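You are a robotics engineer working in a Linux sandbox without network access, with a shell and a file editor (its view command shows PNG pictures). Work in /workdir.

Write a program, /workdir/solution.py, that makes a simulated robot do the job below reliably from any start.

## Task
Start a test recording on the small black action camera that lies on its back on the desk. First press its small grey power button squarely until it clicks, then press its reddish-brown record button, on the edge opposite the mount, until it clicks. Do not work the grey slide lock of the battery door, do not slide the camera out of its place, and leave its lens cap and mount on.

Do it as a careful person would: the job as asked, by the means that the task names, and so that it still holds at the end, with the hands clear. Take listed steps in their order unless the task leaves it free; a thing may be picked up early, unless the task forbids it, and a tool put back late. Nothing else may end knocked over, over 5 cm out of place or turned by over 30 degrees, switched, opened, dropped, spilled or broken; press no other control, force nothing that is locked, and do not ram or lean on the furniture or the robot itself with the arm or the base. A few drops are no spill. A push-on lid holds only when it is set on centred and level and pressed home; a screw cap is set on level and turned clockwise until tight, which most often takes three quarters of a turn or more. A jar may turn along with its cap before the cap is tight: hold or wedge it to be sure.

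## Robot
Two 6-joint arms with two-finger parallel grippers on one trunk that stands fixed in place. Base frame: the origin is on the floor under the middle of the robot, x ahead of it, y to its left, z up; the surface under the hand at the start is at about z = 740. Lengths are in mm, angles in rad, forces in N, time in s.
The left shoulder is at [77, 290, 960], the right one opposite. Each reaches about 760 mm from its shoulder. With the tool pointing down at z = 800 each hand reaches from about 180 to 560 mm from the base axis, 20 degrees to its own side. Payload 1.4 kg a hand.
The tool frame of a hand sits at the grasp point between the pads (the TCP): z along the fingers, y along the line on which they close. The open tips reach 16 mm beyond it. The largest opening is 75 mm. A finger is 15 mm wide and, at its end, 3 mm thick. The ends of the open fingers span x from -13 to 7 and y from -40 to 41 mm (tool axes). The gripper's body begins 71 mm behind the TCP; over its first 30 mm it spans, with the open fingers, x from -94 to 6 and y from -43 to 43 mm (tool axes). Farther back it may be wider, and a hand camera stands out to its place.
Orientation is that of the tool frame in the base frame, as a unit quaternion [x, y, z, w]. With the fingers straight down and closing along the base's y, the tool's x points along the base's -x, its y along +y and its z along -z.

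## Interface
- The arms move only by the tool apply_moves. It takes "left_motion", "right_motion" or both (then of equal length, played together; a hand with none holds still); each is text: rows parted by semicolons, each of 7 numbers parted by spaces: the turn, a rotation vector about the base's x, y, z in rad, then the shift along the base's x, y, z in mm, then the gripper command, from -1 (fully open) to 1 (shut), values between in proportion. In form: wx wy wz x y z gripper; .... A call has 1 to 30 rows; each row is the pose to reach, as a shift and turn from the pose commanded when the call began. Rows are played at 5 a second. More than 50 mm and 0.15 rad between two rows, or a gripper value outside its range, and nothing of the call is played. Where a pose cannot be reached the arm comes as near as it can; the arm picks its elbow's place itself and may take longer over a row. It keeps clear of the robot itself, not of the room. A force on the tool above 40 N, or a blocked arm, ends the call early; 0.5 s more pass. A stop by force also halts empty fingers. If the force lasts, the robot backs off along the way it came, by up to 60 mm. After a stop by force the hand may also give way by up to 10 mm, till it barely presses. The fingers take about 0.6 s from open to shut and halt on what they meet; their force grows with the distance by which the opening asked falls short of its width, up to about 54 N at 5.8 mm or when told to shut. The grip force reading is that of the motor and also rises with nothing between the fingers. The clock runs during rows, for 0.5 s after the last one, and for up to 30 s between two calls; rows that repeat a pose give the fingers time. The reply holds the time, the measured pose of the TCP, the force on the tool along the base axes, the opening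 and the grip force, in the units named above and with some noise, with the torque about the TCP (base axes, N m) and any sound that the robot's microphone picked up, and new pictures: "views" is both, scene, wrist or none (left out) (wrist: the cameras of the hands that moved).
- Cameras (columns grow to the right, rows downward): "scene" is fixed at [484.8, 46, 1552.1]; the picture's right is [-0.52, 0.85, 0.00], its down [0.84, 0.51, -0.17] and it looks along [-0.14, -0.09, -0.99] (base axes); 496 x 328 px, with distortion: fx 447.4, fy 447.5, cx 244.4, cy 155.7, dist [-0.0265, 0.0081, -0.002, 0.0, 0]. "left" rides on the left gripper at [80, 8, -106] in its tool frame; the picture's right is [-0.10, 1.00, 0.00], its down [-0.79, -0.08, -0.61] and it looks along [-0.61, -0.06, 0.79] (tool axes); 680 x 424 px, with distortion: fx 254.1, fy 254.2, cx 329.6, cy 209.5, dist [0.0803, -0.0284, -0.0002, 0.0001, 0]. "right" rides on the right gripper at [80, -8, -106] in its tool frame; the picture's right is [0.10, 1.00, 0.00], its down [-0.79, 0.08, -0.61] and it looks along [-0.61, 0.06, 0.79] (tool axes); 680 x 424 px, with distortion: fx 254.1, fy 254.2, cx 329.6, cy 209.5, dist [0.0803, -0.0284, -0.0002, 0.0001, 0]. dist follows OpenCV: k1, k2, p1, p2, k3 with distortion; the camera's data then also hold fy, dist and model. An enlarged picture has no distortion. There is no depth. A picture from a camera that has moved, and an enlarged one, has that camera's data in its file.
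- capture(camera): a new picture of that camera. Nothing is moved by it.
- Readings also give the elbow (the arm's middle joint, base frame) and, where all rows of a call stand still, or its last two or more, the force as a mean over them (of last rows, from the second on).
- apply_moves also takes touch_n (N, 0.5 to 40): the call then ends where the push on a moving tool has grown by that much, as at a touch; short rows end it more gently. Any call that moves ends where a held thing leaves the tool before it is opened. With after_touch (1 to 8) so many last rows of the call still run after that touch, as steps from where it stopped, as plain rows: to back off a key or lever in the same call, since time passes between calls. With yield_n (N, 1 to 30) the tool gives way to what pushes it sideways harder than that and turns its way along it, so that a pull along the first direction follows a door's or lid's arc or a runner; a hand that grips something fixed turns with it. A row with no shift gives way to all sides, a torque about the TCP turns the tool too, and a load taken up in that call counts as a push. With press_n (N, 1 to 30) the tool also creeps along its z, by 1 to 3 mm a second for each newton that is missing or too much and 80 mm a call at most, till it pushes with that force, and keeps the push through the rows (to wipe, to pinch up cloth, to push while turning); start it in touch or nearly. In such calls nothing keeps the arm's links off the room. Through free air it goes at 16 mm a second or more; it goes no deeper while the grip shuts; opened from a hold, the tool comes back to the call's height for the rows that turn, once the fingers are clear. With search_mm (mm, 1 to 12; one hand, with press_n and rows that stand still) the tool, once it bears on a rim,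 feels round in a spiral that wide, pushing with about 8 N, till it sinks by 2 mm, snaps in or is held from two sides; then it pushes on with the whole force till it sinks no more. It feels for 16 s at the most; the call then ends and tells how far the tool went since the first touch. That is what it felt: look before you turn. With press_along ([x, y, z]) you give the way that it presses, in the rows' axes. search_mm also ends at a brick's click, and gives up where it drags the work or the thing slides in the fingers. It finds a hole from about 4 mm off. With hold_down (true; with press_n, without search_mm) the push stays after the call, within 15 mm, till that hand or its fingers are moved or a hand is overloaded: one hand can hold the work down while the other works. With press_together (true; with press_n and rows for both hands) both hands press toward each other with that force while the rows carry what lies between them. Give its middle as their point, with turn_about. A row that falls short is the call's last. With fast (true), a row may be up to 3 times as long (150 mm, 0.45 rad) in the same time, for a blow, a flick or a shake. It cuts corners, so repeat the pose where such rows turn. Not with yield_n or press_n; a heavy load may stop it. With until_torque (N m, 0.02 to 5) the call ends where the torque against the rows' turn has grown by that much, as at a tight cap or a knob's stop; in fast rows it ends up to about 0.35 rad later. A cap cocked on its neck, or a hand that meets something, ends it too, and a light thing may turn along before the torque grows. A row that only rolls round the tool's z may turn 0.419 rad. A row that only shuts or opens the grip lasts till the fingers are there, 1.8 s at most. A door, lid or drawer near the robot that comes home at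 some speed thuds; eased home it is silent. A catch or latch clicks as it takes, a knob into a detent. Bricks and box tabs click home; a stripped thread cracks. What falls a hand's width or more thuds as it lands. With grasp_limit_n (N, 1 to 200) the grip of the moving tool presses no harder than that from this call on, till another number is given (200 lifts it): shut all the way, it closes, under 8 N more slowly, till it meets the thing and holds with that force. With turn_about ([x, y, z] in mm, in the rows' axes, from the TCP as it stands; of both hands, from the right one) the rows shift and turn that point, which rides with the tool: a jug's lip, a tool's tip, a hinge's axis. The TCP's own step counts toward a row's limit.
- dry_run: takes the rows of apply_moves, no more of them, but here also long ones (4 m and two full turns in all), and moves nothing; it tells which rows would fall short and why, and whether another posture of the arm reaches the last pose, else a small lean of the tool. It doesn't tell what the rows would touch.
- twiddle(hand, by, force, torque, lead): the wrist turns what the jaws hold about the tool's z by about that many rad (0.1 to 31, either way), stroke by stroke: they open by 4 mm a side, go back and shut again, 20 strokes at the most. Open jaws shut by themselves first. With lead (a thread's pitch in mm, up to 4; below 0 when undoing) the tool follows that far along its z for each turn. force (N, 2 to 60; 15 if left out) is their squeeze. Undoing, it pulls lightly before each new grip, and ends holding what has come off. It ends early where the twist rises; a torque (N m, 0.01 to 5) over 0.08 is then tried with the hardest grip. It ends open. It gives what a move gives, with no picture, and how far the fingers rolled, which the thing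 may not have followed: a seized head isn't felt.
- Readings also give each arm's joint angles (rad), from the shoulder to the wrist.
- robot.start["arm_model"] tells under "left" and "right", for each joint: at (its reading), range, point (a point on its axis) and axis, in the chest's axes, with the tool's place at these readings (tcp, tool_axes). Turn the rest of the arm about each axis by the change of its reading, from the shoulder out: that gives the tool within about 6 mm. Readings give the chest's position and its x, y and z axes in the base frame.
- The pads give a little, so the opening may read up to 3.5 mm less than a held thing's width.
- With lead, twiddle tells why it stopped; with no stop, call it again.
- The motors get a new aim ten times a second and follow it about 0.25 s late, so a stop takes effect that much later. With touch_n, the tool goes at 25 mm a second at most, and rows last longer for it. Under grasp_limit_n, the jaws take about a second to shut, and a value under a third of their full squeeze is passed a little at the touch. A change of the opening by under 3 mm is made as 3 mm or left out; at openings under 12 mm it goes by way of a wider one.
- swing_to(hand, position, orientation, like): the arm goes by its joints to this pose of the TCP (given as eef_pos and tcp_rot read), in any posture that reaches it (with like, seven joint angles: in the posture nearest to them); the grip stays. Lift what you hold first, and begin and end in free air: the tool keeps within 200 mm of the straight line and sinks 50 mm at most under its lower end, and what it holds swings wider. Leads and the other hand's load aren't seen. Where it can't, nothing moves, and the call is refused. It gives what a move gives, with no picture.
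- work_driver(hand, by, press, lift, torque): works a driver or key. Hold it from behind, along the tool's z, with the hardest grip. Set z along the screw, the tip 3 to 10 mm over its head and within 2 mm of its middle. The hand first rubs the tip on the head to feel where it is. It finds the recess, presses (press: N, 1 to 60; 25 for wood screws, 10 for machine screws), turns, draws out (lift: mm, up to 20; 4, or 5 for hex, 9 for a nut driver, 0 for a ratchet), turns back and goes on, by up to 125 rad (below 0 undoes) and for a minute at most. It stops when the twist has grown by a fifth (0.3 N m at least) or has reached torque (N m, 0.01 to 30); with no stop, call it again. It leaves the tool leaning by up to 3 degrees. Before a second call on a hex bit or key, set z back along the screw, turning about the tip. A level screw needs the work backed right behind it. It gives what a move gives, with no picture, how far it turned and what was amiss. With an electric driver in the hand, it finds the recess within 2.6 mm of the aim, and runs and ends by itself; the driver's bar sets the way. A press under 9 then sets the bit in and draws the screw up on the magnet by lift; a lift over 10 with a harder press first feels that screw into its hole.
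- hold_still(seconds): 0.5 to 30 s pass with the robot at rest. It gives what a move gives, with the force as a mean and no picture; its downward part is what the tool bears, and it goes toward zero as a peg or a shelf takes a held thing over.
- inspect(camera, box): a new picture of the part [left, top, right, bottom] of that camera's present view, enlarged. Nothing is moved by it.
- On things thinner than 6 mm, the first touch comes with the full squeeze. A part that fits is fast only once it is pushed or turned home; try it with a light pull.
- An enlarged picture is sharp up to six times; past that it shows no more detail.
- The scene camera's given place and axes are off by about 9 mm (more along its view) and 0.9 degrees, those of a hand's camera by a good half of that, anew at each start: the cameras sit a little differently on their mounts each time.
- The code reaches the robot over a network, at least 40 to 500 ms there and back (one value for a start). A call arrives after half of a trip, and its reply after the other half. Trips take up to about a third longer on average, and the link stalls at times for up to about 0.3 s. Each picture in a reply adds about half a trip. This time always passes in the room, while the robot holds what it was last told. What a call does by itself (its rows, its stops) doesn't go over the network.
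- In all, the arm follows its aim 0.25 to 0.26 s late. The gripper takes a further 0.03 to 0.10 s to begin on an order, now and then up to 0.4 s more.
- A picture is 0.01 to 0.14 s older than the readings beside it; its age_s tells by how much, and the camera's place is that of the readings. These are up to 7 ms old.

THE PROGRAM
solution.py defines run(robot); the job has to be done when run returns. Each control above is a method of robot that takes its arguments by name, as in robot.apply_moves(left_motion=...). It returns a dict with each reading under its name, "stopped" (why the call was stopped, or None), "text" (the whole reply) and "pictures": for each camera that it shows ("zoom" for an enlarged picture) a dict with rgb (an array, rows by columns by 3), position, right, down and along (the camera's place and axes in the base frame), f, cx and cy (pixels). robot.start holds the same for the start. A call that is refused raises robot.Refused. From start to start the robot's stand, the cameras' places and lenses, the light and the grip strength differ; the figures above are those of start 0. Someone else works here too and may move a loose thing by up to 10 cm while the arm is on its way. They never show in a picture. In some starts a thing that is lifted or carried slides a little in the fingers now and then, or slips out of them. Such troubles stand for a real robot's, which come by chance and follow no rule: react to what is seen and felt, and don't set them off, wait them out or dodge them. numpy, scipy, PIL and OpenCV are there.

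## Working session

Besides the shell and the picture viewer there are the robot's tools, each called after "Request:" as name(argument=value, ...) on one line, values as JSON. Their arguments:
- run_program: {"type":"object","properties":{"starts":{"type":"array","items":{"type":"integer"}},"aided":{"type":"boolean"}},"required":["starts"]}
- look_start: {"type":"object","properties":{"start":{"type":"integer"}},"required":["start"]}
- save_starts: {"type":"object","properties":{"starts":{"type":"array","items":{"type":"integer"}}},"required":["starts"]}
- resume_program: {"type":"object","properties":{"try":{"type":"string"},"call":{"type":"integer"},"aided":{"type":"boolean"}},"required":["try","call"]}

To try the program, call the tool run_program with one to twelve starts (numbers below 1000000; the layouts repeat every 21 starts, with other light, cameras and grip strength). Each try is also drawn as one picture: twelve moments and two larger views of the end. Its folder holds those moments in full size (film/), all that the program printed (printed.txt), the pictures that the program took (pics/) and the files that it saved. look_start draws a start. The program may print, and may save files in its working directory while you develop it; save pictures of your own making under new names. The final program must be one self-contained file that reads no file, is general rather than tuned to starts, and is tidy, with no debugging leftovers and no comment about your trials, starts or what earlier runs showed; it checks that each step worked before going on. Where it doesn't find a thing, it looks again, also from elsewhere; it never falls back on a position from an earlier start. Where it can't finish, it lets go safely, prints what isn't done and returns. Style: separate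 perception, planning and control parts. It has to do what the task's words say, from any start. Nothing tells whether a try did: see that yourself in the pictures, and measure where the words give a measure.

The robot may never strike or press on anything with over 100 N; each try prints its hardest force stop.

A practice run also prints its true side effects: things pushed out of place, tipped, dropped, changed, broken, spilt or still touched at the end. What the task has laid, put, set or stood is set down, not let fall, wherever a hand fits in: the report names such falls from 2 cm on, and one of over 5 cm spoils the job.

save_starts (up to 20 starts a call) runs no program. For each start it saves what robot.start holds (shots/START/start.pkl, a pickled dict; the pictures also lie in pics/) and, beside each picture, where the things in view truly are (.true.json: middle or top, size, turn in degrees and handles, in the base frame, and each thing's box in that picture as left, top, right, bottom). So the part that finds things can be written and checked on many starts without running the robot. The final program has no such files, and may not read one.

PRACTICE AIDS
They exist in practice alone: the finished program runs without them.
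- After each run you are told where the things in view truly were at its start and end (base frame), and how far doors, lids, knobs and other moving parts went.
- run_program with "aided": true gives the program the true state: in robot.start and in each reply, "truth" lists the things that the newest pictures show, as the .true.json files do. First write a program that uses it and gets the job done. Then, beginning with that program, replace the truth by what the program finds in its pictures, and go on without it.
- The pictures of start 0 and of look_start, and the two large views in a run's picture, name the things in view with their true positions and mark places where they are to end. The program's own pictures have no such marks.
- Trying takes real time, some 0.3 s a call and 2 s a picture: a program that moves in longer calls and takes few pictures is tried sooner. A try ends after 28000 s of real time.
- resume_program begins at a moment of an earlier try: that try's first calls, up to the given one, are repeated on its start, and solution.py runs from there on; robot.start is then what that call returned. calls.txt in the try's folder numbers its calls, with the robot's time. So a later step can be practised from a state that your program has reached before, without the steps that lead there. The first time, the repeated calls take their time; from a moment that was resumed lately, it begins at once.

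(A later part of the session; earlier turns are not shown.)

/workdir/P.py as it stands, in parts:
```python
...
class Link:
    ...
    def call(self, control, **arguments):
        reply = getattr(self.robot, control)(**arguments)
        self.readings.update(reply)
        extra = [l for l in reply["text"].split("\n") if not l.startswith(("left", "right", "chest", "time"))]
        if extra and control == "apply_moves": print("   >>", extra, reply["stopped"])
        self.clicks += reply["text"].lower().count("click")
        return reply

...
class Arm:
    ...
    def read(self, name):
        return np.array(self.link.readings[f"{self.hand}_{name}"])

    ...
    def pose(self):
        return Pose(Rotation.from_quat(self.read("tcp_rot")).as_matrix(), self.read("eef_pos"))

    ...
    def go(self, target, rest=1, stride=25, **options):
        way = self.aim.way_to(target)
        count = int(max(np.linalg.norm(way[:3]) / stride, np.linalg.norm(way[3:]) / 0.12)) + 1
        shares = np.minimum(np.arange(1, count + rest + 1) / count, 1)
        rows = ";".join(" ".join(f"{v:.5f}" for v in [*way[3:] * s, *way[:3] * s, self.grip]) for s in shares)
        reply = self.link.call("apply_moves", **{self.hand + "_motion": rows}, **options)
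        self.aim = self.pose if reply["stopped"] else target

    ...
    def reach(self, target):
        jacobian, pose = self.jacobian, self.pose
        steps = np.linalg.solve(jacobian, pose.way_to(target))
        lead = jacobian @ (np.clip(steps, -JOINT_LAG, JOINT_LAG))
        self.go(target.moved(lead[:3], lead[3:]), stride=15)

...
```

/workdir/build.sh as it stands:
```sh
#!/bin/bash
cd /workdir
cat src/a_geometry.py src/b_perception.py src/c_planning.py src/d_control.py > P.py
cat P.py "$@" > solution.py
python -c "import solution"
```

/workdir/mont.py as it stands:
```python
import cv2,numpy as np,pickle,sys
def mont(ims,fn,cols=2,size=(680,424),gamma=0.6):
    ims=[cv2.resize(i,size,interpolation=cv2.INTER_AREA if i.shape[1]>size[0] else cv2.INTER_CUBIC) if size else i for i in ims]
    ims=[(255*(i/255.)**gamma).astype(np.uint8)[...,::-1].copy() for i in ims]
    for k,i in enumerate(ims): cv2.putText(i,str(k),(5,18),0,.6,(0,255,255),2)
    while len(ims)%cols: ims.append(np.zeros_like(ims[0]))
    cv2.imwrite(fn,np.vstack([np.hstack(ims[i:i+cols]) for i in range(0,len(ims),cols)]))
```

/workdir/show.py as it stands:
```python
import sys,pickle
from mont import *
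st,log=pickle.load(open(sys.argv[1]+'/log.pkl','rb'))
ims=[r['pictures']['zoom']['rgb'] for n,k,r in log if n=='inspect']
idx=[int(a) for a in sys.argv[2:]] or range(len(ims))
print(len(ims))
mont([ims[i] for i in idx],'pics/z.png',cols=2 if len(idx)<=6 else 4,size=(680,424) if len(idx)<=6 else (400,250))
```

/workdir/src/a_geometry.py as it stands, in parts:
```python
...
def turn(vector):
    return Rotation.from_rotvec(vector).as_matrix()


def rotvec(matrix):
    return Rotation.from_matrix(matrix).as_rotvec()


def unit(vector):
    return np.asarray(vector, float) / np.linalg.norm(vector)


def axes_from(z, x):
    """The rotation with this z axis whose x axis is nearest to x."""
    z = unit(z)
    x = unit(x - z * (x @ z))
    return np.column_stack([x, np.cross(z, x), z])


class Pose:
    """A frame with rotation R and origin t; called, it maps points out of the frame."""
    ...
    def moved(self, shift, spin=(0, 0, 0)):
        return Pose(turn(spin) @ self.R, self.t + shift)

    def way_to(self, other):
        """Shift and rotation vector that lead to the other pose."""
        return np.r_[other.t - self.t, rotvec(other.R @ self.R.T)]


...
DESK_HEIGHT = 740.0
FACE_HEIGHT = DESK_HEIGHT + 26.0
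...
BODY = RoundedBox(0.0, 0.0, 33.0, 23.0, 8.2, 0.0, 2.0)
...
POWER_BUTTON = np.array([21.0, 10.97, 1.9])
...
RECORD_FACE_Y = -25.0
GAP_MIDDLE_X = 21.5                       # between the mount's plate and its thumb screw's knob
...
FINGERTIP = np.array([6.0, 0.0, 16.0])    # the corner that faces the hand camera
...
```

Request:
run_program(starts=[1])

```text
start 1: the program ran to its end; ended at 80 s after 64 calls; force stops 0; side effects: none; picture: runs/009_start1/film.png
truly, at the start (base frame, mm): camera power button middle [570.0, 92.0, 768.0], slid to -0.0 (shut 0.0, open 1.0); camera record button middle [565.0, 59.0, 752.0], slid to -0.0 (shut 0.0, open 1.0); black lens cap middle [533.0, 76.0, 771.0], turned -3.0 degrees; fitted adhesive base middle [552.0, 138.0, 758.0], turned -6.0 degrees; mount buckle middle [553.0, 131.0, 757.0], turned to 0.0 degrees (shut 0.0, open 50.0); tilting camera mount middle [551.0, 116.0, 756.0], turned -3.0 degrees; action camera middle [549.0, 84.0, 757.0], turned -3.0 degrees; mount thumb screw middle [574.0, 118.0, 757.0], turned to 0.0 degrees (shut 0.0, open 180.0); blue storage case zip middle [685.0, 157.0, 766.0], slid to 104.0 (shut 104.0, open 0.0); black storage case zip middle [620.0, -195.0, 767.0], slid to 0.0 (shut 104.0, open 0.0); parcel scale tare button middle [634.0, 415.0, 759.0], slid to -0.0 (shut 0.0, open 2.0); blue storage case lid middle [754.0, 204.0, 799.0], turned to -0.0 degrees (shut 0.0, open 180.0); blue storage case middle [753.0, 204.0, 758.0], turned -94.0 degrees; housing buckle middle [695.0, -81.0, 757.0], turned to 0.0 degrees (shut 0.0, open -50.0); housing thumb screw middle [700.0, -55.0, 757.0], turned to 0.0 degrees (shut 0.0, open 180.0); housing latch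 middle [731.0, -19.0, 754.0], turned to -0.0 degrees (shut 0.0, open 80.0)
truly, at the end (base frame, mm): camera power button middle [569.0, 93.0, 768.0], slid to -0.0 (shut 0.0, open 1.0); camera record button middle [564.0, 60.0, 752.0], slid to -0.0 (shut 0.0, open 1.0); black lens cap middle [532.0, 76.0, 771.0], turned -2.0 degrees; battery door slide lock middle [582.0, 92.0, 766.0], slid to -0.0 (shut 0.0, open 5.0); action camera middle [548.0, 84.0, 757.0], turned -2.0 degrees; tilting camera mount middle [549.0, 117.0, 756.0], turned -2.0 degrees; mount thumb screw middle [572.0, 118.0, 757.0], turned to 0.0 degrees (shut 0.0, open 180.0); mount buckle middle [551.0, 132.0, 757.0], turned to 0.0 degrees (shut 0.0, open 50.0); fitted adhesive base middle [550.0, 138.0, 758.0], turned -5.0 degrees; blue storage case zip middle [685.0, 157.0, 766.0], slid to 104.0 (shut 104.0, open 0.0); housing thumb screw middle [700.0, -55.0, 757.0], turned to 0.0 degrees (shut 0.0, open 180.0); housing latch middle [731.0, -19.0, 754.0], turned to -0.0 degrees (shut 0.0, open 80.0); housing buckle middle [695.0, -81.0, 757.0], turned to 0.0 degrees (shut 0.0, open -50.0); blue storage case lid middle [754.0, 204.0, 799.0], turned to -0.0 degrees (shut 0.0, open 180.0); clear dive housing middle [732.0, -62.0, 764.0], turned -78.0 degrees; grey lens cloth middle [728.0, -72.0, 741.0], its own corners [[678.0, -3.0, 741.0], [672.0, -136.0, 743.0], [777.0, -141.0, 742.0], [784.0, -7.0, 741.0]], 100% lying open
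truly, parts that move: camera power button slides from 0 (shut) to 1 (open) mm: -0 at the start, -0 to 0.9 on the way, -0 at the end; camera record button slides from 0 (shut) to 1 (open) mm: -0 at the start, -0 to 1.2 on the way, -0 at the end; mount buckle turns from 0 (shut) to 50 (open) degrees: 0 at the start, 0 to 0 on the way, 0 at the end; mount thumb screw turns from 0 (shut) to 180 (open) degrees: 0 at the start, 0 to 0 on the way, 0 at the end; blue storage case zip slides from 104 (shut) to 0 (open) mm: 104 at the start, 104 to 104 on the way, 104 at the end; black storage case zip slides from 104 (shut) to 0 (open) mm: 0 at the start, 0 to 0 on the way, 0 at the end; parcel scale tare button slides from 0 (shut) to 2 (open) mm: -0 at the start, -0 to -0 on the way, -0 at the end; blue storage case lid turns from 0 (shut) to 180 (open) degrees: -0 at the start, -0 to -0 on the way, -0 at the end
tip [ 0.2  0.7 -0.2] rot [0.4 0.8 0.2] 0.95 cam [542.3  77.8 768.2] F [-0.2 -0.3  5.5] lead [-1.1 32.   8.1 10.4  9.1 -1.8] w 0.0 40.6
  tip [-4.1  1.2  1.8] rot [0.7 1.6 0.1] 0.98 cam [542.7  76.5 770.4] F [ 7.1 -2.8 -0.9] lead [  0.9 -19.1   3.8   0.7  -0.7  -2.3] w 0.0 40.3
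  tip [-0.8 -0.7 49.6] rot [ 0.2  0.1 -0.2] 0.98 cam [543.3  76.1 770.1] F [-1.3  1.3 -2.5] lead [  0.7 -14.   -6.1  -0.4  -4.    2.7] w 0.0 40.2
clicks 1
left [ 23.3   0.  -52.3]
  tip [-10.9  -0.2  63.6] rot [1.4 3.1 0. ] 0.92 cam [549.6  82.2 772.5] F [ 5.9 -3.3 -0.6] lead [  1.6 -21.1   2.6  -8.9   0.4  -8.7] w 54.7 0.1
  tip [-3.1 -2.1 51. ] rot [ 0.5  0.7 -0.4] 0.95 cam [550.3  84.7 772.2] F [ 8.1 -3.9  0.4] lead [ -3.5 -19.5   7.3  -7.8  -6.4  -5.1] w 54.7 0.1
  tip [-0.2 -0.4 39.5] rot [ 0.1  0.1 -0.1] 0.96 cam [549.6  84.8 771.7] F [ 4.  -2.6  0.7] lead [-4.9 -2.4  8.  -4.9 -5.6 -1. ] w 54.7 0.0
  tip [ 1.3  0.5 29.4] rot [-0.2  0.2  0.2] 0.98 cam [548.9  85.  771. ] F [ 0.6 -1.2  2.2] lead [ -3.1  19.5 -10.    6.5  -0.1  -1.5] w 54.7 0.1
  tip [-0.9  0.8 18. ] rot [-0.1  0.8  0.1] 0.98 cam [548.   83.2 771. ] F [-2.9  0.9  1.2] lead [  0.5  19.6 -10.6   1.    0.9  -0.1] w 54.7 0.0
  tip [-1.3  0.4 11.9] rot [-0.1  1.   0.1] 0.95 cam [547.6  83.  771. ] F [-4.   2.5  0.7] lead [-0.3 15.2 -5.3 -3.2  0.2 -1.4] w 54.7 0.0
  tip [-0.8  0.1 10.2] rot [-0.1  1.   0.1] 0.93 cam [547.8  83.4 770.9] F [-2.6  2.   1.5] lead [ 0.5 14.9 -0.9 -8.7  0.5 -0.5] w 54.7 0.1
  tip [-1.3 -0.2  3.2] rot [-0.1  1.3  0. ] 0.93 cam [548.   84.6 770.9] F [-4.3  2.8  1.4] lead [ -1.3  11.5  -0.3 -12.8   2.1   1.1] w 54.7 0.0
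  tip [-0.9 -0.2 -1.4] rot [-0.1  1.4  0.2] 0.93 cam [547.8  84.7 770.7] F [-6.6  3.   0.9] lead [ -3.8   7.2   3.3 -17.5   0.1  -2.2] w 54.7 0.0
   >> ['heard: click'] None
  tip [ 2.   0.6 -1.1] rot [-0.6  0.7  0.9] 0.90 cam [547.9  83.3 771. ] F [-6.9  3.2  0.7] lead [-2.7  6.7  5.1 -6.8  1.8 -2.1] w 46.1 7.1
  tip [ 2.8 -2.  -1. ] rot [-0.5  0.7  0. ] 0.93 cam [547.5  84.6 771.3] F [ 1.8 -1.2 -0.1] lead [-3.9  6.9  5.3 -4.8  2.8 -1.2] w 55.1 0.1
  tip [-2.4  0.2 -0.8] rot [-0.1  1.5 -0.7] 0.90 cam [547.1  84.5 772. ] F [ 2.7 -1.3 -1.8] lead [ -1.1 -13.8 -18.4  20.4   1.8  -1. ] w 55.1 0.1
  tip [-2.2  1.4 13.2] rot [-0.1  1.2 -0.7] 0.97 cam [546.8  82.9 771.9] F [ 4.5 -2.1 -0.6] lead [  0.5 -13.1  -5.7  14.2   0.3  -1.1] w 55.1 0.0
  tip [-1.2 -1.3 56.5] rot [ 0.4  0.3 -0.4] 0.95 cam [548.3  83.  772.2] F [-0.1  1.8 -2.5] lead [  3.3 -15.4 -12.7   9.3   8.8   7.7] w 55.1 0.0
```

```bash
cd /workdir && head -32 runs/009_start1/printed.txt; python show.py runs/009_start1 $(seq 11 18) $(seq 24 31)
```

```text
left [ 11.9  -0.3 -56.1]
fingers 0.9724770642201835 [ 1.   5.6 -1.9] 0.0
  tip [-0.7 15.  72.9] rot [-0.9  1.2  2.3] 0.99 cam [543.6  76.6 769.2] F [-1.2  0.8  0.4] lead [ 3.   3.2 10.5 -3.2  4.7  3.2] w 0.0 40.0
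  tip [ 0.3 -0.3 39.5] rot [-0.1  0.4  0.1] 0.99 cam [542.9  76.7 769.3] F [-0.5  1.5  2.8] lead [ 3.1 14.8 -1.7  0.6  6.7 -4.9] w 0.0 40.1
  tip [-2.3  0.1 21.3] rot [ 0.2  0.7 -0.2] 0.97 cam [542.9  77.3 769.8] F [ 6.1 -3.   0.8] lead [-1.  -6.4  3.  -5.3  2.3 -3.5] w 0.0 40.4
  tip [-1.8 -0.9 15.6] rot [ 0.2  0.6 -0.1] 0.97 cam [543.5  78.9 769.1] F [-6.2  1.6  0.2] lead [-2.2 16.6 -6.2 -4.6  1.9 -1.5] w 0.0 39.8
  tip [ 0.9 -0.5  6.6] rot [ 0.1  0.5 -0. ] 0.97 cam [543.3  79.1 769. ] F [-11.9   3.6   0.2] lead [-3.  14.8 -6.   3.3  1.5 -0.6] w 0.0 40.3
  tip [0.7 0.  3.7] rot [0.1 0.5 0.1] 0.98 cam [543.1  79.  768.9] F [-0.6 -0.6  1. ] lead [ -2.3  18.1 -12.2  10.8   3.1  -2.1] w 0.0 40.3
  tip [0.4 0.4 0.9] rot [0.2 0.8 0.1] 0.98 cam [542.9  78.7 769.1] F [-1.5 -0.1  1.6] lead [-0.2 14.   4.  -2.9  3.2  0.2] w 0.0 40.6
  tip [0.6 0.3 0.4] rot [0.3 0.8 0.2] 0.98 cam [542.3  77.9 768.9] F [-5.1  2.8  0.7] lead [ 2.  15.1  1.1  1.2  1.4 -0.1] w 0.0 40.3
 force 1
  tip [0.6 0.3 0.4] rot [0.4 0.8 0.2] 0.98 cam [542.3  77.9 768.7] F [-1.7  0.6  2.2] lead [-1.6 17.6  5.8  0.9 -0.5 -1.5] w 0.0 40.2
 force 2
  tip [0.5 0.5 0.3] rot [0.4 0.7 0.1] 0.98 cam [542.4  78.  768.5] F [0.2 0.  3.3] lead [-0.4 24.9  6.7  6.7  5.1 -0.7] w 0.0 40.0
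 force 3
   >> ['heard: click'] None
  tip [ 0.2  0.7 -0.2] rot [0.4 0.8 0.2] 0.95 cam [542.3  77.8 768.2] F [-0.2 -0.3  5.5] lead [-1.1 32.   8.1 10.4  9.1 -1.8] w 0.0 40.6
  tip [-4.1  1.2  1.8] rot [0.7 1.6 0.1] 0.98 cam [542.7  76.5 770.4] F [ 7.1 -2.8 -0.9] lead [  0.9 -19.1   3.8   0.7  -0.7  -2.3] w 0.0 40.3
  tip [-0.8 -0.7 49.6] rot [ 0.2  0.1 -0.2] 0.98 cam [543.3  76.1 770.1] F [-1.3  1.3 -2.5] lead [  0.7 -14.   -6.1  -0.4  -4.    2.7] w 0.0 40.2
clicks 1
left [ 23.3   0.  -52.3]
  tip [-10.9  -0.2  63.6] rot [1.4 3.1 0. ] 0.92 cam [549.6  82.2 772.5] F [ 5.9 -3.3 -0.6] lead [  1.6 -21.1   2.6  -8.9   0.4  -8.7] w 54.7 0.1
  tip [-3.1 -2.1 51. ] rot [ 0.5  0.7 -0.4] 0.95 cam [550.3  84.7 772.2] F [ 8.1 -3.9  0.4] lead [ -3.5 -19.5   7.3  -7.8  -6.4  -5.1] w 54.7 0.1
  tip [-0.2 -0.4 39.5] rot [ 0.1  0.1 -0.1] 0.96 cam [549.6  84.8 771.7] F [ 4.  -2.6  0.7] lead [-4.9 -2.4  8.  -4.9 -5.6 -1. ] w 54.7 0.0
  tip [ 1.3  0.5 29.4] rot [-0.2  0.2  0.2] 0.98 cam [548.9  85.  771. ] F [ 0.6 -1.2  2.2] lead [ -3.1  19.5 -10.    6.5  -0.1  -1.5] w 54.7 0.1
  tip [-0.9  0.8 18. ] rot [-0.1  0.8  0.1] 0.98 cam [548.   83.2 771. ] F [-2.9  0.9  1.2] lead [  0.5  19.6 -10.6   1.    0.9  -0.1] w 54.7 0.0
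  tip [-1.3  0.4 11.9] rot [-0.1  1.   0.1] 0.95 cam [547.6  83.  771. ] F [-4.   2.5  0.7] lead [-0.3 15.2 -5.3 -3.2  0.2 -1.4] w 54.7 0.0
  tip [-0.8  0.1 10.2] rot [-0.1  1.   0.1] 0.93 cam [547.8  83.4 770.9] F [-2.6  2.   1.5] lead [ 0.5 14.9 -0.9 -8.7  0.5 -0.5] w 54.7 0.1
  tip [-1.3 -0.2  3.2] rot [-0.1  1.3  0. ] 0.93 cam [548.   84.6 770.9] F [-4.3  2.8  1.4] lead [ -1.3  11.5  -0.3 -12.8   2.1   1.1] w 54.7 0.0
  tip [-0.9 -0.2 -1.4] rot [-0.1  1.4  0.2] 0.93 cam [547.8  84.7 770.7] F [-6.6  3.   0.9] lead [ -3.8   7.2   3.3 -17.5   0.1  -2.2] w 54.7 0.0
   >> ['heard: click'] None
  tip [ 2.   0.6 -1.1] rot [-0.6  0.7  0.9] 0.90 cam [547.9  83.3 771. ] F [-6.9  3.2  0.7] lead [-2.7  6.7  5.1 -6.8  1.8 -2.1] w 46.1 7.1
31Traceback (most recent call last):
  File "/workdir/show.py", line 7, in <module>
    mont([ims[i] for i in idx],'pics/z.png',cols=2 if len(idx)<=6 else 4,size=(680,424) if len(idx)<=6 else (400,250))
          ~~~^^^
IndexError: list index out of range
```

View /workdir/pics/z.png

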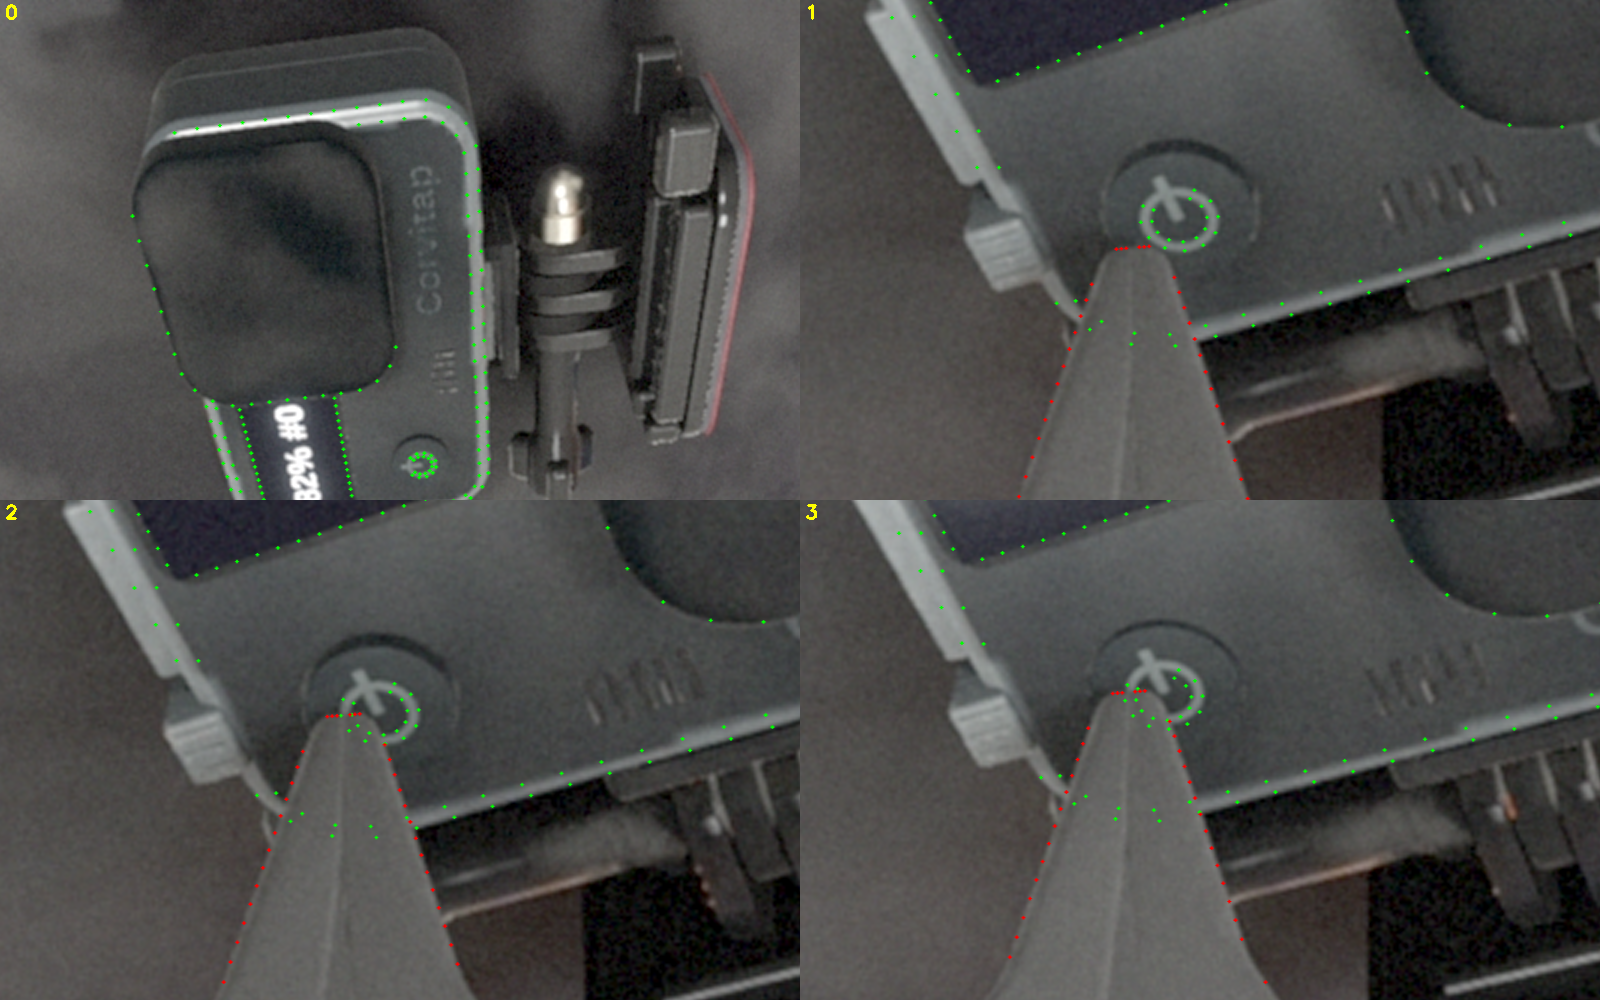

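```bash
cd /workdir && python show.py runs/009_start1 14 25 26 27 28 30
```

```text
31
```

View /workdir/pics/z.png

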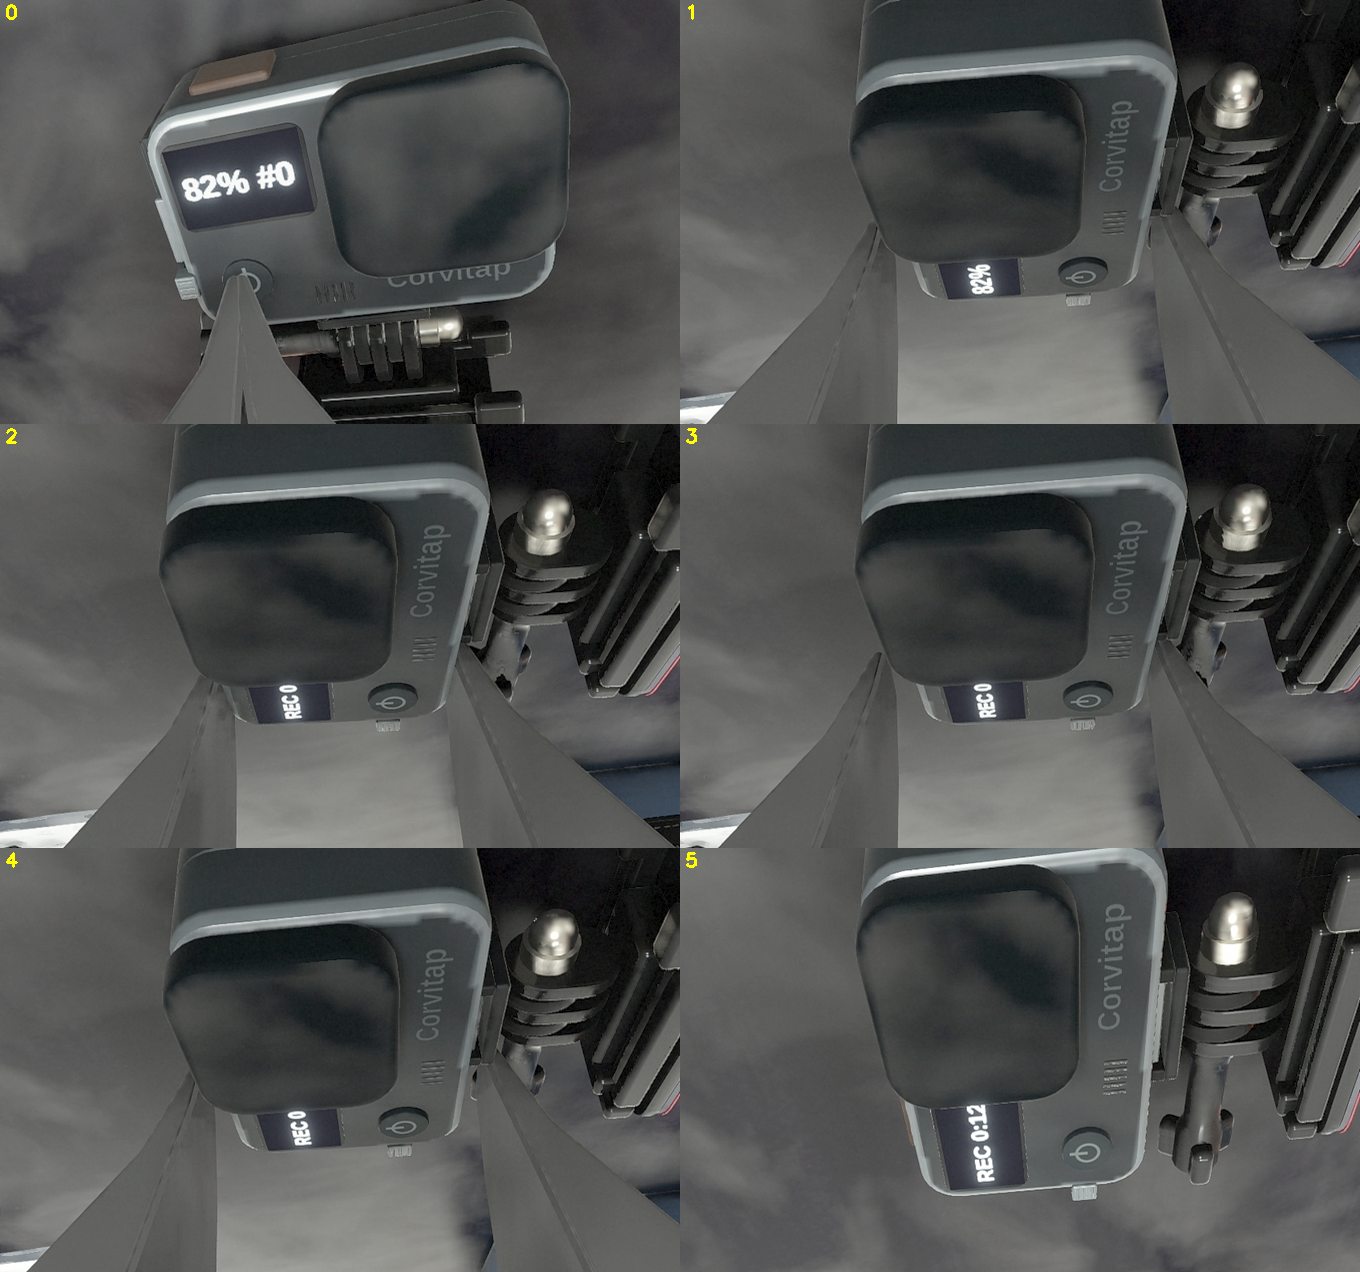

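```bash
cd /workdir && cat > src/x_swing.py <<'EOF'


def run(robot):
    np.set_printoptions(suppress=True, precision=1, linewidth=200)
    link = Link(robot)
    arm = Arm(link, "left")
    print("start", arm.pose.t, 1e3*rotvec(arm.pose.R @ turn(Y*np.pi).T))
    R = axes_from([.35, 0, -1], -X)
    def centre(tag):
        base = Pose(R, [520, 60, 850]); L = []
        arm.go(base)
        rng = np.random.default_rng(1)
        for k in range(7):
            dq = rng.choice([-1, 1], 6) * 0.05
            for s in (1, -1):
                w = arm.jacobian @ (s * dq)
                arm.go(base.moved(w[:3], w[3:]), rest=0, stride=40); arm.go(base, stride=12)
                L.append(1e3 * np.linalg.solve(arm.jacobian, arm.pose.way_to(arm.aim)))
        L = np.array(L); print(tag, "mean", L.mean(0), "sd", L.std(0))
    centre("tracked")
    park = Pose(turn(Y*np.pi), [300, 300, 980])
    arm.go(park)
    r = link.call("swing_to", hand="left", position=park.t.tolist(), orientation=Rotation.from_matrix(park.R).as_quat().tolist(), like=arm.read("joint angles").tolist())
    print([l for l in r["text"].split("\n") if not l.startswith(("right", "chest"))])
    arm.aim = park
    centre("synced")
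    arm.go(Pose(R, [430, 150, 800]))
    arm.go(Pose(R, [430, 150, 740]), touch_n=12)
    print("touch", arm.pose.t, arm.read("contact_force"))
    arm.go(Pose(R, [430, 150, 850]))
    centre("after stop")
    arm.go(park)
    r = link.call("swing_to", hand="left", position=park.t.tolist(), orientation=Rotation.from_matrix(park.R).as_quat().tolist(), like=arm.read("joint angles").tolist())
    arm.aim = park
    centre("synced")
EOF
./build.sh src/x_swing.py
```

```text
(no output)
```

Request:
run_program(starts=[1,3], aided=true)

```text
start 1: the program ran to its end; ended at 205 s after 123 calls; force stops 0; side effects: none; picture: runs/010_start1/film.png
truly, at the start (base frame, mm): camera power button middle [570.0, 92.0, 768.0], slid to -0.0 (shut 0.0, open 1.0); camera record button middle [565.0, 59.0, 752.0], slid to -0.0 (shut 0.0, open 1.0); black lens cap middle [533.0, 76.0, 771.0], turned -3.0 degrees; fitted adhesive base middle [552.0, 138.0, 758.0], turned -6.0 degrees; mount buckle middle [553.0, 131.0, 757.0], turned to 0.0 degrees (shut 0.0, open 50.0); tilting camera mount middle [551.0, 116.0, 756.0], turned -3.0 degrees; action camera middle [549.0, 84.0, 757.0], turned -3.0 degrees; mount thumb screw middle [574.0, 118.0, 757.0], turned to 0.0 degrees (shut 0.0, open 180.0); blue storage case zip middle [685.0, 157.0, 766.0], slid to 104.0 (shut 104.0, open 0.0); black storage case zip middle [620.0, -195.0, 767.0], slid to 0.0 (shut 104.0, open 0.0); parcel scale tare button middle [634.0, 415.0, 759.0], slid to -0.0 (shut 0.0, open 2.0); blue storage case lid middle [754.0, 204.0, 799.0], turned to -0.0 degrees (shut 0.0, open 180.0); blue storage case middle [753.0, 204.0, 758.0], turned -94.0 degrees; housing buckle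 middle [695.0, -81.0, 757.0], turned to 0.0 degrees (shut 0.0, open -50.0); housing thumb screw middle [700.0, -55.0, 757.0], turned to 0.0 degrees (shut 0.0, open 180.0); housing latch middle [731.0, -19.0, 754.0], turned to -0.0 degrees (shut 0.0, open 80.0)
truly, at the end (base frame, mm): camera power button middle [570.0, 92.0, 768.0], slid to -0.0 (shut 0.0, open 1.0); camera record button middle [565.0, 59.0, 752.0], slid to -0.0 (shut 0.0, open 1.0); black lens cap middle [533.0, 76.0, 771.0], turned -3.0 degrees; action camera middle [549.0, 84.0, 757.0], turned -3.0 degrees; tilting camera mount middle [551.0, 116.0, 756.0], turned -3.0 degrees; mount buckle middle [553.0, 131.0, 757.0], turned to 0.0 degrees (shut 0.0, open 50.0); mount thumb screw middle [574.0, 118.0, 757.0], turned to 0.0 degrees (shut 0.0, open 180.0); fitted adhesive base middle [552.0, 138.0, 758.0], turned -6.0 degrees; blue storage case zip middle [685.0, 157.0, 766.0], slid to 104.0 (shut 104.0, open 0.0); housing thumb screw middle [700.0, -55.0, 757.0], turned to 0.0 degrees (shut 0.0, open 180.0); housing latch middle [731.0, -19.0, 754.0], turned to -0.0 degrees (shut 0.0, open 80.0); housing buckle middle [695.0, -81.0, 757.0], turned to 0.0 degrees (shut 0.0, open -50.0); clear dive housing middle [732.0, -62.0, 764.0], turned -78.0 degrees; grey lens cloth middle [728.0, -72.0, 741.0], its own corners [[678.0, -3.0, 741.0], [672.0, -136.0, 743.0], [777.0, -141.0, 742.0], [784.0, -7.0, 741.0]], 100% lying open; clear cloth sleeve middle [728.0, -67.0, 741.0]; housing back door middle [740.0, -60.0, 743.0], turned to -0.0 degrees (shut 0.0, open 150.0)
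truly, parts that move: camera power button slides from 0 (shut) to 1 (open) mm: -0 at the start, -0 to -0 on the way, -0 at the end; camera record button slides from 0 (shut) to 1 (open) mm: -0 at the start, -0 to -0 on the way, -0 at the end; mount buckle turns from 0 (shut) to 50 (open) degrees: 0 at the start, 0 to 0 on the way, 0 at the end; mount thumb screw turns from 0 (shut) to 180 (open) degrees: 0 at the start, 0 to 0 on the way, 0 at the end; blue storage case zip slides from 104 (shut) to 0 (open) mm: 104 at the start, 104 to 104 on the way, 104 at the end; black storage case zip slides from 104 (shut) to 0 (open) mm: 0 at the start, 0 to 0 on the way, 0 at the end; parcel scale tare button slides from 0 (shut) to 2 (open) mm: -0 at the start, -0 to -0 on the way, -0 at the end; blue storage case lid turns from 0 (shut) to 180 (open) degrees: -0 at the start, -0 to -0 on the way, -0 at the end
start [386.2 170.2 936.8] [ 4. -8. -4.]
tracked mean [ 0.1 -3.1  0.4 -1.7 -0.1  0.2] sd [ 2.8 14.7  7.2  5.9  7.   5.5]
['time: 51.2', 'left_eef_pos: [303.5, 299.8, 978.5]', 'left_tcp_rot: [0.001, 1.0, 0.003, 0.0]', 'left_contact_force: [2.6, 0.2, 2.8]', 'left_torque: [0.02, -0.02, 0.04]', 'left_width: 75.0', 'left_finger_force: 0.0', 'left_joint angles: [0.003, 0.058, 0.0, 1.773, 1.311, 1.576, 0.002]', 'left_elbow: [95.1, 300.0, 1223.8]']
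synced mean [ 0.  -2.  -3.2  1.7  1.  -0.1] sd [ 3.  15.9  8.2  7.4  6.   5.2]
   >> ["stopped in row 4 (left hand): the force on the tool changed by as much as was asked; the commanded pose now lies on the row's line, as far along as the tool got"] stopped in row 4 (left hand): the force on the tool changed by as much as was asked; the commanded pose now lies on the row's line, as far along as the tool got
touch [432.8 148.6 759.3] [ 0.4 -0.6  0.5]
after stop mean [  0.1  -0.2 -12.3   9.6  -2.4  -2.8] sd [ 3.  15.5  5.5  5.9  6.1  5.4]
synced mean [ 0.6 -3.6 -0.4 -0.3  1.7  0.5] sd [ 2.8 16.5  7.   6.3  7.3  5.6]

start 3: the program ran to its end; ended at 184 s after 123 calls; force stops 0; side effects: none; picture: runs/010_start3/film.png
truly, at the start (base frame, mm): camera power button middle [520.0, 42.0, 768.0], slid to -0.0 (shut 0.0, open 1.0); camera record button middle [515.0, 9.0, 752.0], slid to -0.0 (shut 0.0, open 1.0); fitted adhesive base middle [502.0, 88.0, 758.0], turned -6.0 degrees; mount buckle middle [503.0, 81.0, 757.0], turned to 0.0 degrees (shut 0.0, open 50.0); black lens cap middle [483.0, 26.0, 771.0], turned -3.0 degrees; tilting camera mount middle [501.0, 66.0, 756.0], turned -3.0 degrees; action camera middle [499.0, 34.0, 757.0], turned -3.0 degrees; mount thumb screw middle [524.0, 68.0, 757.0], turned to 0.0 degrees (shut 0.0, open 180.0); camera battery door middle [533.0, 31.0, 754.0], turned to 0.2 degrees (shut 0.0, open 90.0); black storage case zip middle [570.0, -245.0, 767.0], slid to 0.0 (shut 104.0, open 0.0); blue storage case zip middle [635.0, 107.0, 766.0], slid to 104.0 (shut 104.0, open 0.0); housing buckle middle [645.0, -131.0, 757.0], turned to 0.0 degrees (shut 0.0, open -50.0); parcel scale tare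 button middle [584.0, 365.0, 759.0], slid to -0.0 (shut 0.0, open 2.0); housing thumb screw middle [650.0, -105.0, 757.0], turned to 0.0 degrees (shut 0.0, open 180.0); black storage case middle [643.0, -284.0, 758.0], turned -80.0 degrees; blue storage case lid middle [704.0, 154.0, 799.0], turned to -0.0 degrees (shut 0.0, open 180.0)
truly, at the end (base frame, mm): camera power button middle [520.0, 42.0, 768.0], slid to -0.0 (shut 0.0, open 1.0); camera record button middle [515.0, 9.0, 752.0], slid to -0.0 (shut 0.0, open 1.0); mount thumb screw middle [524.0, 68.0, 757.0], turned to 0.0 degrees (shut 0.0, open 180.0); mount buckle middle [503.0, 81.0, 757.0], turned to 0.0 degrees (shut 0.0, open 50.0); fitted adhesive base middle [502.0, 88.0, 758.0], turned -6.0 degrees; tilting camera mount middle [501.0, 66.0, 756.0], turned -3.0 degrees; black lens cap middle [483.0, 26.0, 771.0], turned -3.0 degrees; action camera middle [499.0, 34.0, 757.0], turned -3.0 degrees; blue storage case zip middle [635.0, 107.0, 766.0], slid to 104.0 (shut 104.0, open 0.0); blue storage case lid middle [704.0, 154.0, 799.0], turned to -0.0 degrees (shut 0.0, open 180.0); blue storage case middle [703.0, 154.0, 758.0], turned -94.0 degrees; housing latch middle [681.0, -69.0, 754.0], turned to -0.0 degrees (shut 0.0, open 80.0); housing thumb screw middle [650.0, -105.0, 757.0], turned to 0.0 degrees (shut 0.0, open 180.0); housing buckle middle [645.0, -131.0, 757.0], turned to 0.0 degrees (shut 0.0, open -50.0); clear dive housing middle [682.0, -112.0, 764.0], turned -78.0 degrees; housing back door middle [690.0, -110.0, 743.0], turned to -0.0 degrees (shut 0.0, open 150.0)
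truly, parts that move: camera power button slides from 0 (shut) to 1 (open) mm: -0 at the start, -0 to -0 on the way, -0 at the end; camera record button slides from 0 (shut) to 1 (open) mm: -0 at the start, -0 to -0 on the way, -0 at the end; mount buckle turns from 0 (shut) to 50 (open) degrees: 0 at the start, 0 to 0 on the way, 0 at the end; mount thumb screw turns from 0 (shut) to 180 (open) degrees: 0 at the start, 0 to 0 on the way, 0 at the end; camera battery door turns from 0 (shut) to 90 (open) degrees: 0.2 at the start, 0.2 to 0.2 on the way, 0.2 at the end; black storage case zip slides from 104 (shut) to 0 (open) mm: 0 at the start, 0 to 0 on the way, 0 at the end; blue storage case zip slides from 104 (shut) to 0 (open) mm: 104 at the start, 104 to 104 on the way, 104 at the end; housing buckle turns from 0 (shut) to -50 (open) degrees: 0 at the start, 0 to 0 on the way, 0 at the end
start [365.3 152.  937.1] [  2. -10.  -4.]
tracked mean [-0.1 -0.1 -2.5 -0.9  0.2 -1.8] sd [ 2.8 15.6  9.8  6.7  6.2  6.5]
['time: 46.5', 'left_eef_pos: [301.5, 300.4, 979.4]', 'left_tcp_rot: [-0.003, 1.0, 0.002, 0.001]', 'left_contact_force: [2.0, -0.9, -0.3]', 'left_torque: [0.05, -0.04, 0.03]', 'left_width: 75.0', 'left_finger_force: 0.1', 'left_joint angles: [-0.002, 0.049, 0.0, 1.778, 1.312, 1.574, 0.003]', 'left_elbow: [93.1, 300.0, 1224.0]']
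synced mean [ 0.3 -1.1 -3.3  1.1  0.5  0.2] sd [ 3.1 17.1 10.6  9.1  7.5  6.7]
   >> ["stopped in row 4 (left hand): the force on the tool changed by as much as was asked; the commanded pose now lies on the row's line, as far along as the tool got"] stopped in row 4 (left hand): the force on the tool changed by as much as was asked; the commanded pose now lies on the row's line, as far along as the tool got
touch [431.9 149.5 760.2] [ 0.3 -0.2  1.5]
after stop mean [  0.7   1.6 -13.4  15.1  -1.6  -2.6] sd [ 2.9 15.6  8.6  5.9  7.7  5.7]
synced mean [ 0.7 -2.3 -2.2  0.7  0.6  1.3] sd [ 2.6 13.   8.4  8.6  6.4  5.9]
```

```bash
cd /workdir/src && cat > c_planning.py <<'EOF'
# ---------------------------------------------------------------------------------------
# Planning
# ---------------------------------------------------------------------------------------

SIDES = {"left": 1, "right": -1}
FINGERS_DOWN = turn(Y * np.pi)
HOVER = 80.0                              # height over the goal from which the hand takes aim
PINCH_OPENING = 54.0
PINCH_DEPTH = 11.5                        # of the fingertips under the camera's face

# The goal is the tool's pose in the action camera's frame when the fingers are in place.
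Plan = namedtuple("Plan", "hand goal")


class Kinematics:
    def __init__(self, model, chest):
        limits = np.array(model["range"])
        self.free = np.flatnonzero(limits[:, 1] > limits[:, 0])
        self.low, self.high = limits[self.free].T
        self.home = np.array(model["at"])[self.free]
        self.pivots = chest(np.array(model["point"])[self.free])
        self.axes = np.array([chest.R @ unit(model["axis"][k]) for k in self.free])
        tool_axes = np.array(model["tool_axes"])
        self.tool = chest @ Pose(axes_from(tool_axes[2], tool_axes[0]), model["tcp"])

    def forward(self, joints):
        """The tool's pose and its Jacobian."""
        link, pivots, axes = Pose(np.eye(3), np.zeros(3)), [], []
        for R, pivot, axis in zip(turn(self.axes * (joints - self.home)[:, None]), self.pivots, self.axes):
            pivots.append(link(pivot))
            axes.append(link.R @ axis)
            link = link @ Pose(R, pivot - R @ pivot)
        tool = link @ self.tool
        return tool, np.hstack([np.cross(axes, tool.t - pivots), axes]).T

    def inverse(self, target, joints):
        """Joint angles for the target near the given ones; None if it is out of reach."""
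        weights = np.array([1, 1, 1, 200, 200, 200])
        for _ in range(40):
            tool, jacobian = self.forward(joints)
            error, jacobian = weights * tool.way_to(target), weights[:, None] * jacobian
            if np.linalg.norm(error) < 0.05:
                return joints
            step = np.linalg.solve(jacobian.T @ jacobian + 25 * np.eye(6), jacobian.T @ error)
            joints = np.clip(joints + step * min(1, 0.4 / np.abs(step).max()), self.low, self.high)
        return None

    def reaches_easily(self, target):
        """Whether the target is reached with a bent elbow and away from the joint limits."""
        joints = self.inverse(target, self.home)
        return joints is not None and joints[2] > 0.7 and np.minimum(joints - self.low, self.high - joints).min() > 0.1


def search_places():
    """Places that cover the desk within reach, those in the middle first."""
    places = [np.array([x, y, FACE_HEIGHT]) for x in (340, 500, 660) for y in range(-320, 321, 160)]
    return sorted(places, key=lambda place: np.hypot(place[0] - 480, place[1]))


def parking_pose(hand):
    return Pose(FINGERS_DOWN, [300, 300 * SIDES[hand], DESK_HEIGHT + 240])


def lookout_pose(hand):
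    return Pose(turn(Y * 0.35) @ FINGERS_DOWN, [390, 130 * SIDES[hand], DESK_HEIGHT + 220])


def fingertip_at(point, R):
    return Pose(R, point - R @ FINGERTIP)


def power_goals(camera, shoulder):
    """Shut fingers on the power button, with costs: the less they lean, the better.

    The arm reaches farther with the fingers leaning outward. The hand camera stands to the side
    of that lean, and the corner of the fingertips that it sees touches first.
    """
    outward = unit((POWER_BUTTON - camera.inverse()(shoulder)) * [1, 1, 0])
    for degrees in range(0, 42, 2):
        lean = np.radians(degrees)
        for side in (-1, 1):
            viewer = turn(Z * side * np.radians(80)) @ outward
            R = axes_from(outward * np.sin(lean) - Z * np.cos(lean) + 0.05 * viewer, viewer)
            fingers_hide_face = viewer @ POWER_BUTTON > 0
            yield degrees + 10 * fingers_hide_face, fingertip_at(POWER_BUTTON + 1.5 * viewer, R)


def record_goals(camera, shoulder):
    """One finger before the record button and the other in the gap beside the mount, with costs."""
    middle_y = (BODY.half_y + RECORD_FACE_Y) / 2 - 0.5
    for degrees in range(4, 50, 2):
        pitch = np.radians(degrees)
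        for side in (1, -1):
            R = axes_from(side * X * np.sin(pitch) - Z * np.cos(pitch), -side * X)
            corner = [GAP_MIDDLE_X - 3.5 * side, middle_y, -PINCH_DEPTH]
            yield abs(degrees - 20) + 10 * (side < 0), fingertip_at(corner, R)


def choose_plan(goals, camera, models, preferred):
    """The cheapest of the goals that one of the arms reaches, also from above; else None."""
    options = [(cost + 5 * (hand != preferred), Plan(hand, goal))
               for hand, model in models.items() for cost, goal in goals(camera, model.pivots[0])]
    for _, plan in sorted(options, key=lambda option: option[0]):
        if all(models[plan.hand].reaches_easily(camera @ plan.goal.moved(Z * height)) for height in (0, HOVER)):
            return plan
    return None


EOF
python - <<'EOF'
import numpy as np
# which corner is lowest when z leans toward +viewer?
v=np.array([1.,0,0]);z=np.array([0.05,0,-1]);z/=np.linalg.norm(z);x=v-z*(v@z);print('x axis',x/np.linalg.norm(x))
EOF
```

```text
x axis [0.99875234 0.         0.04993762]
```

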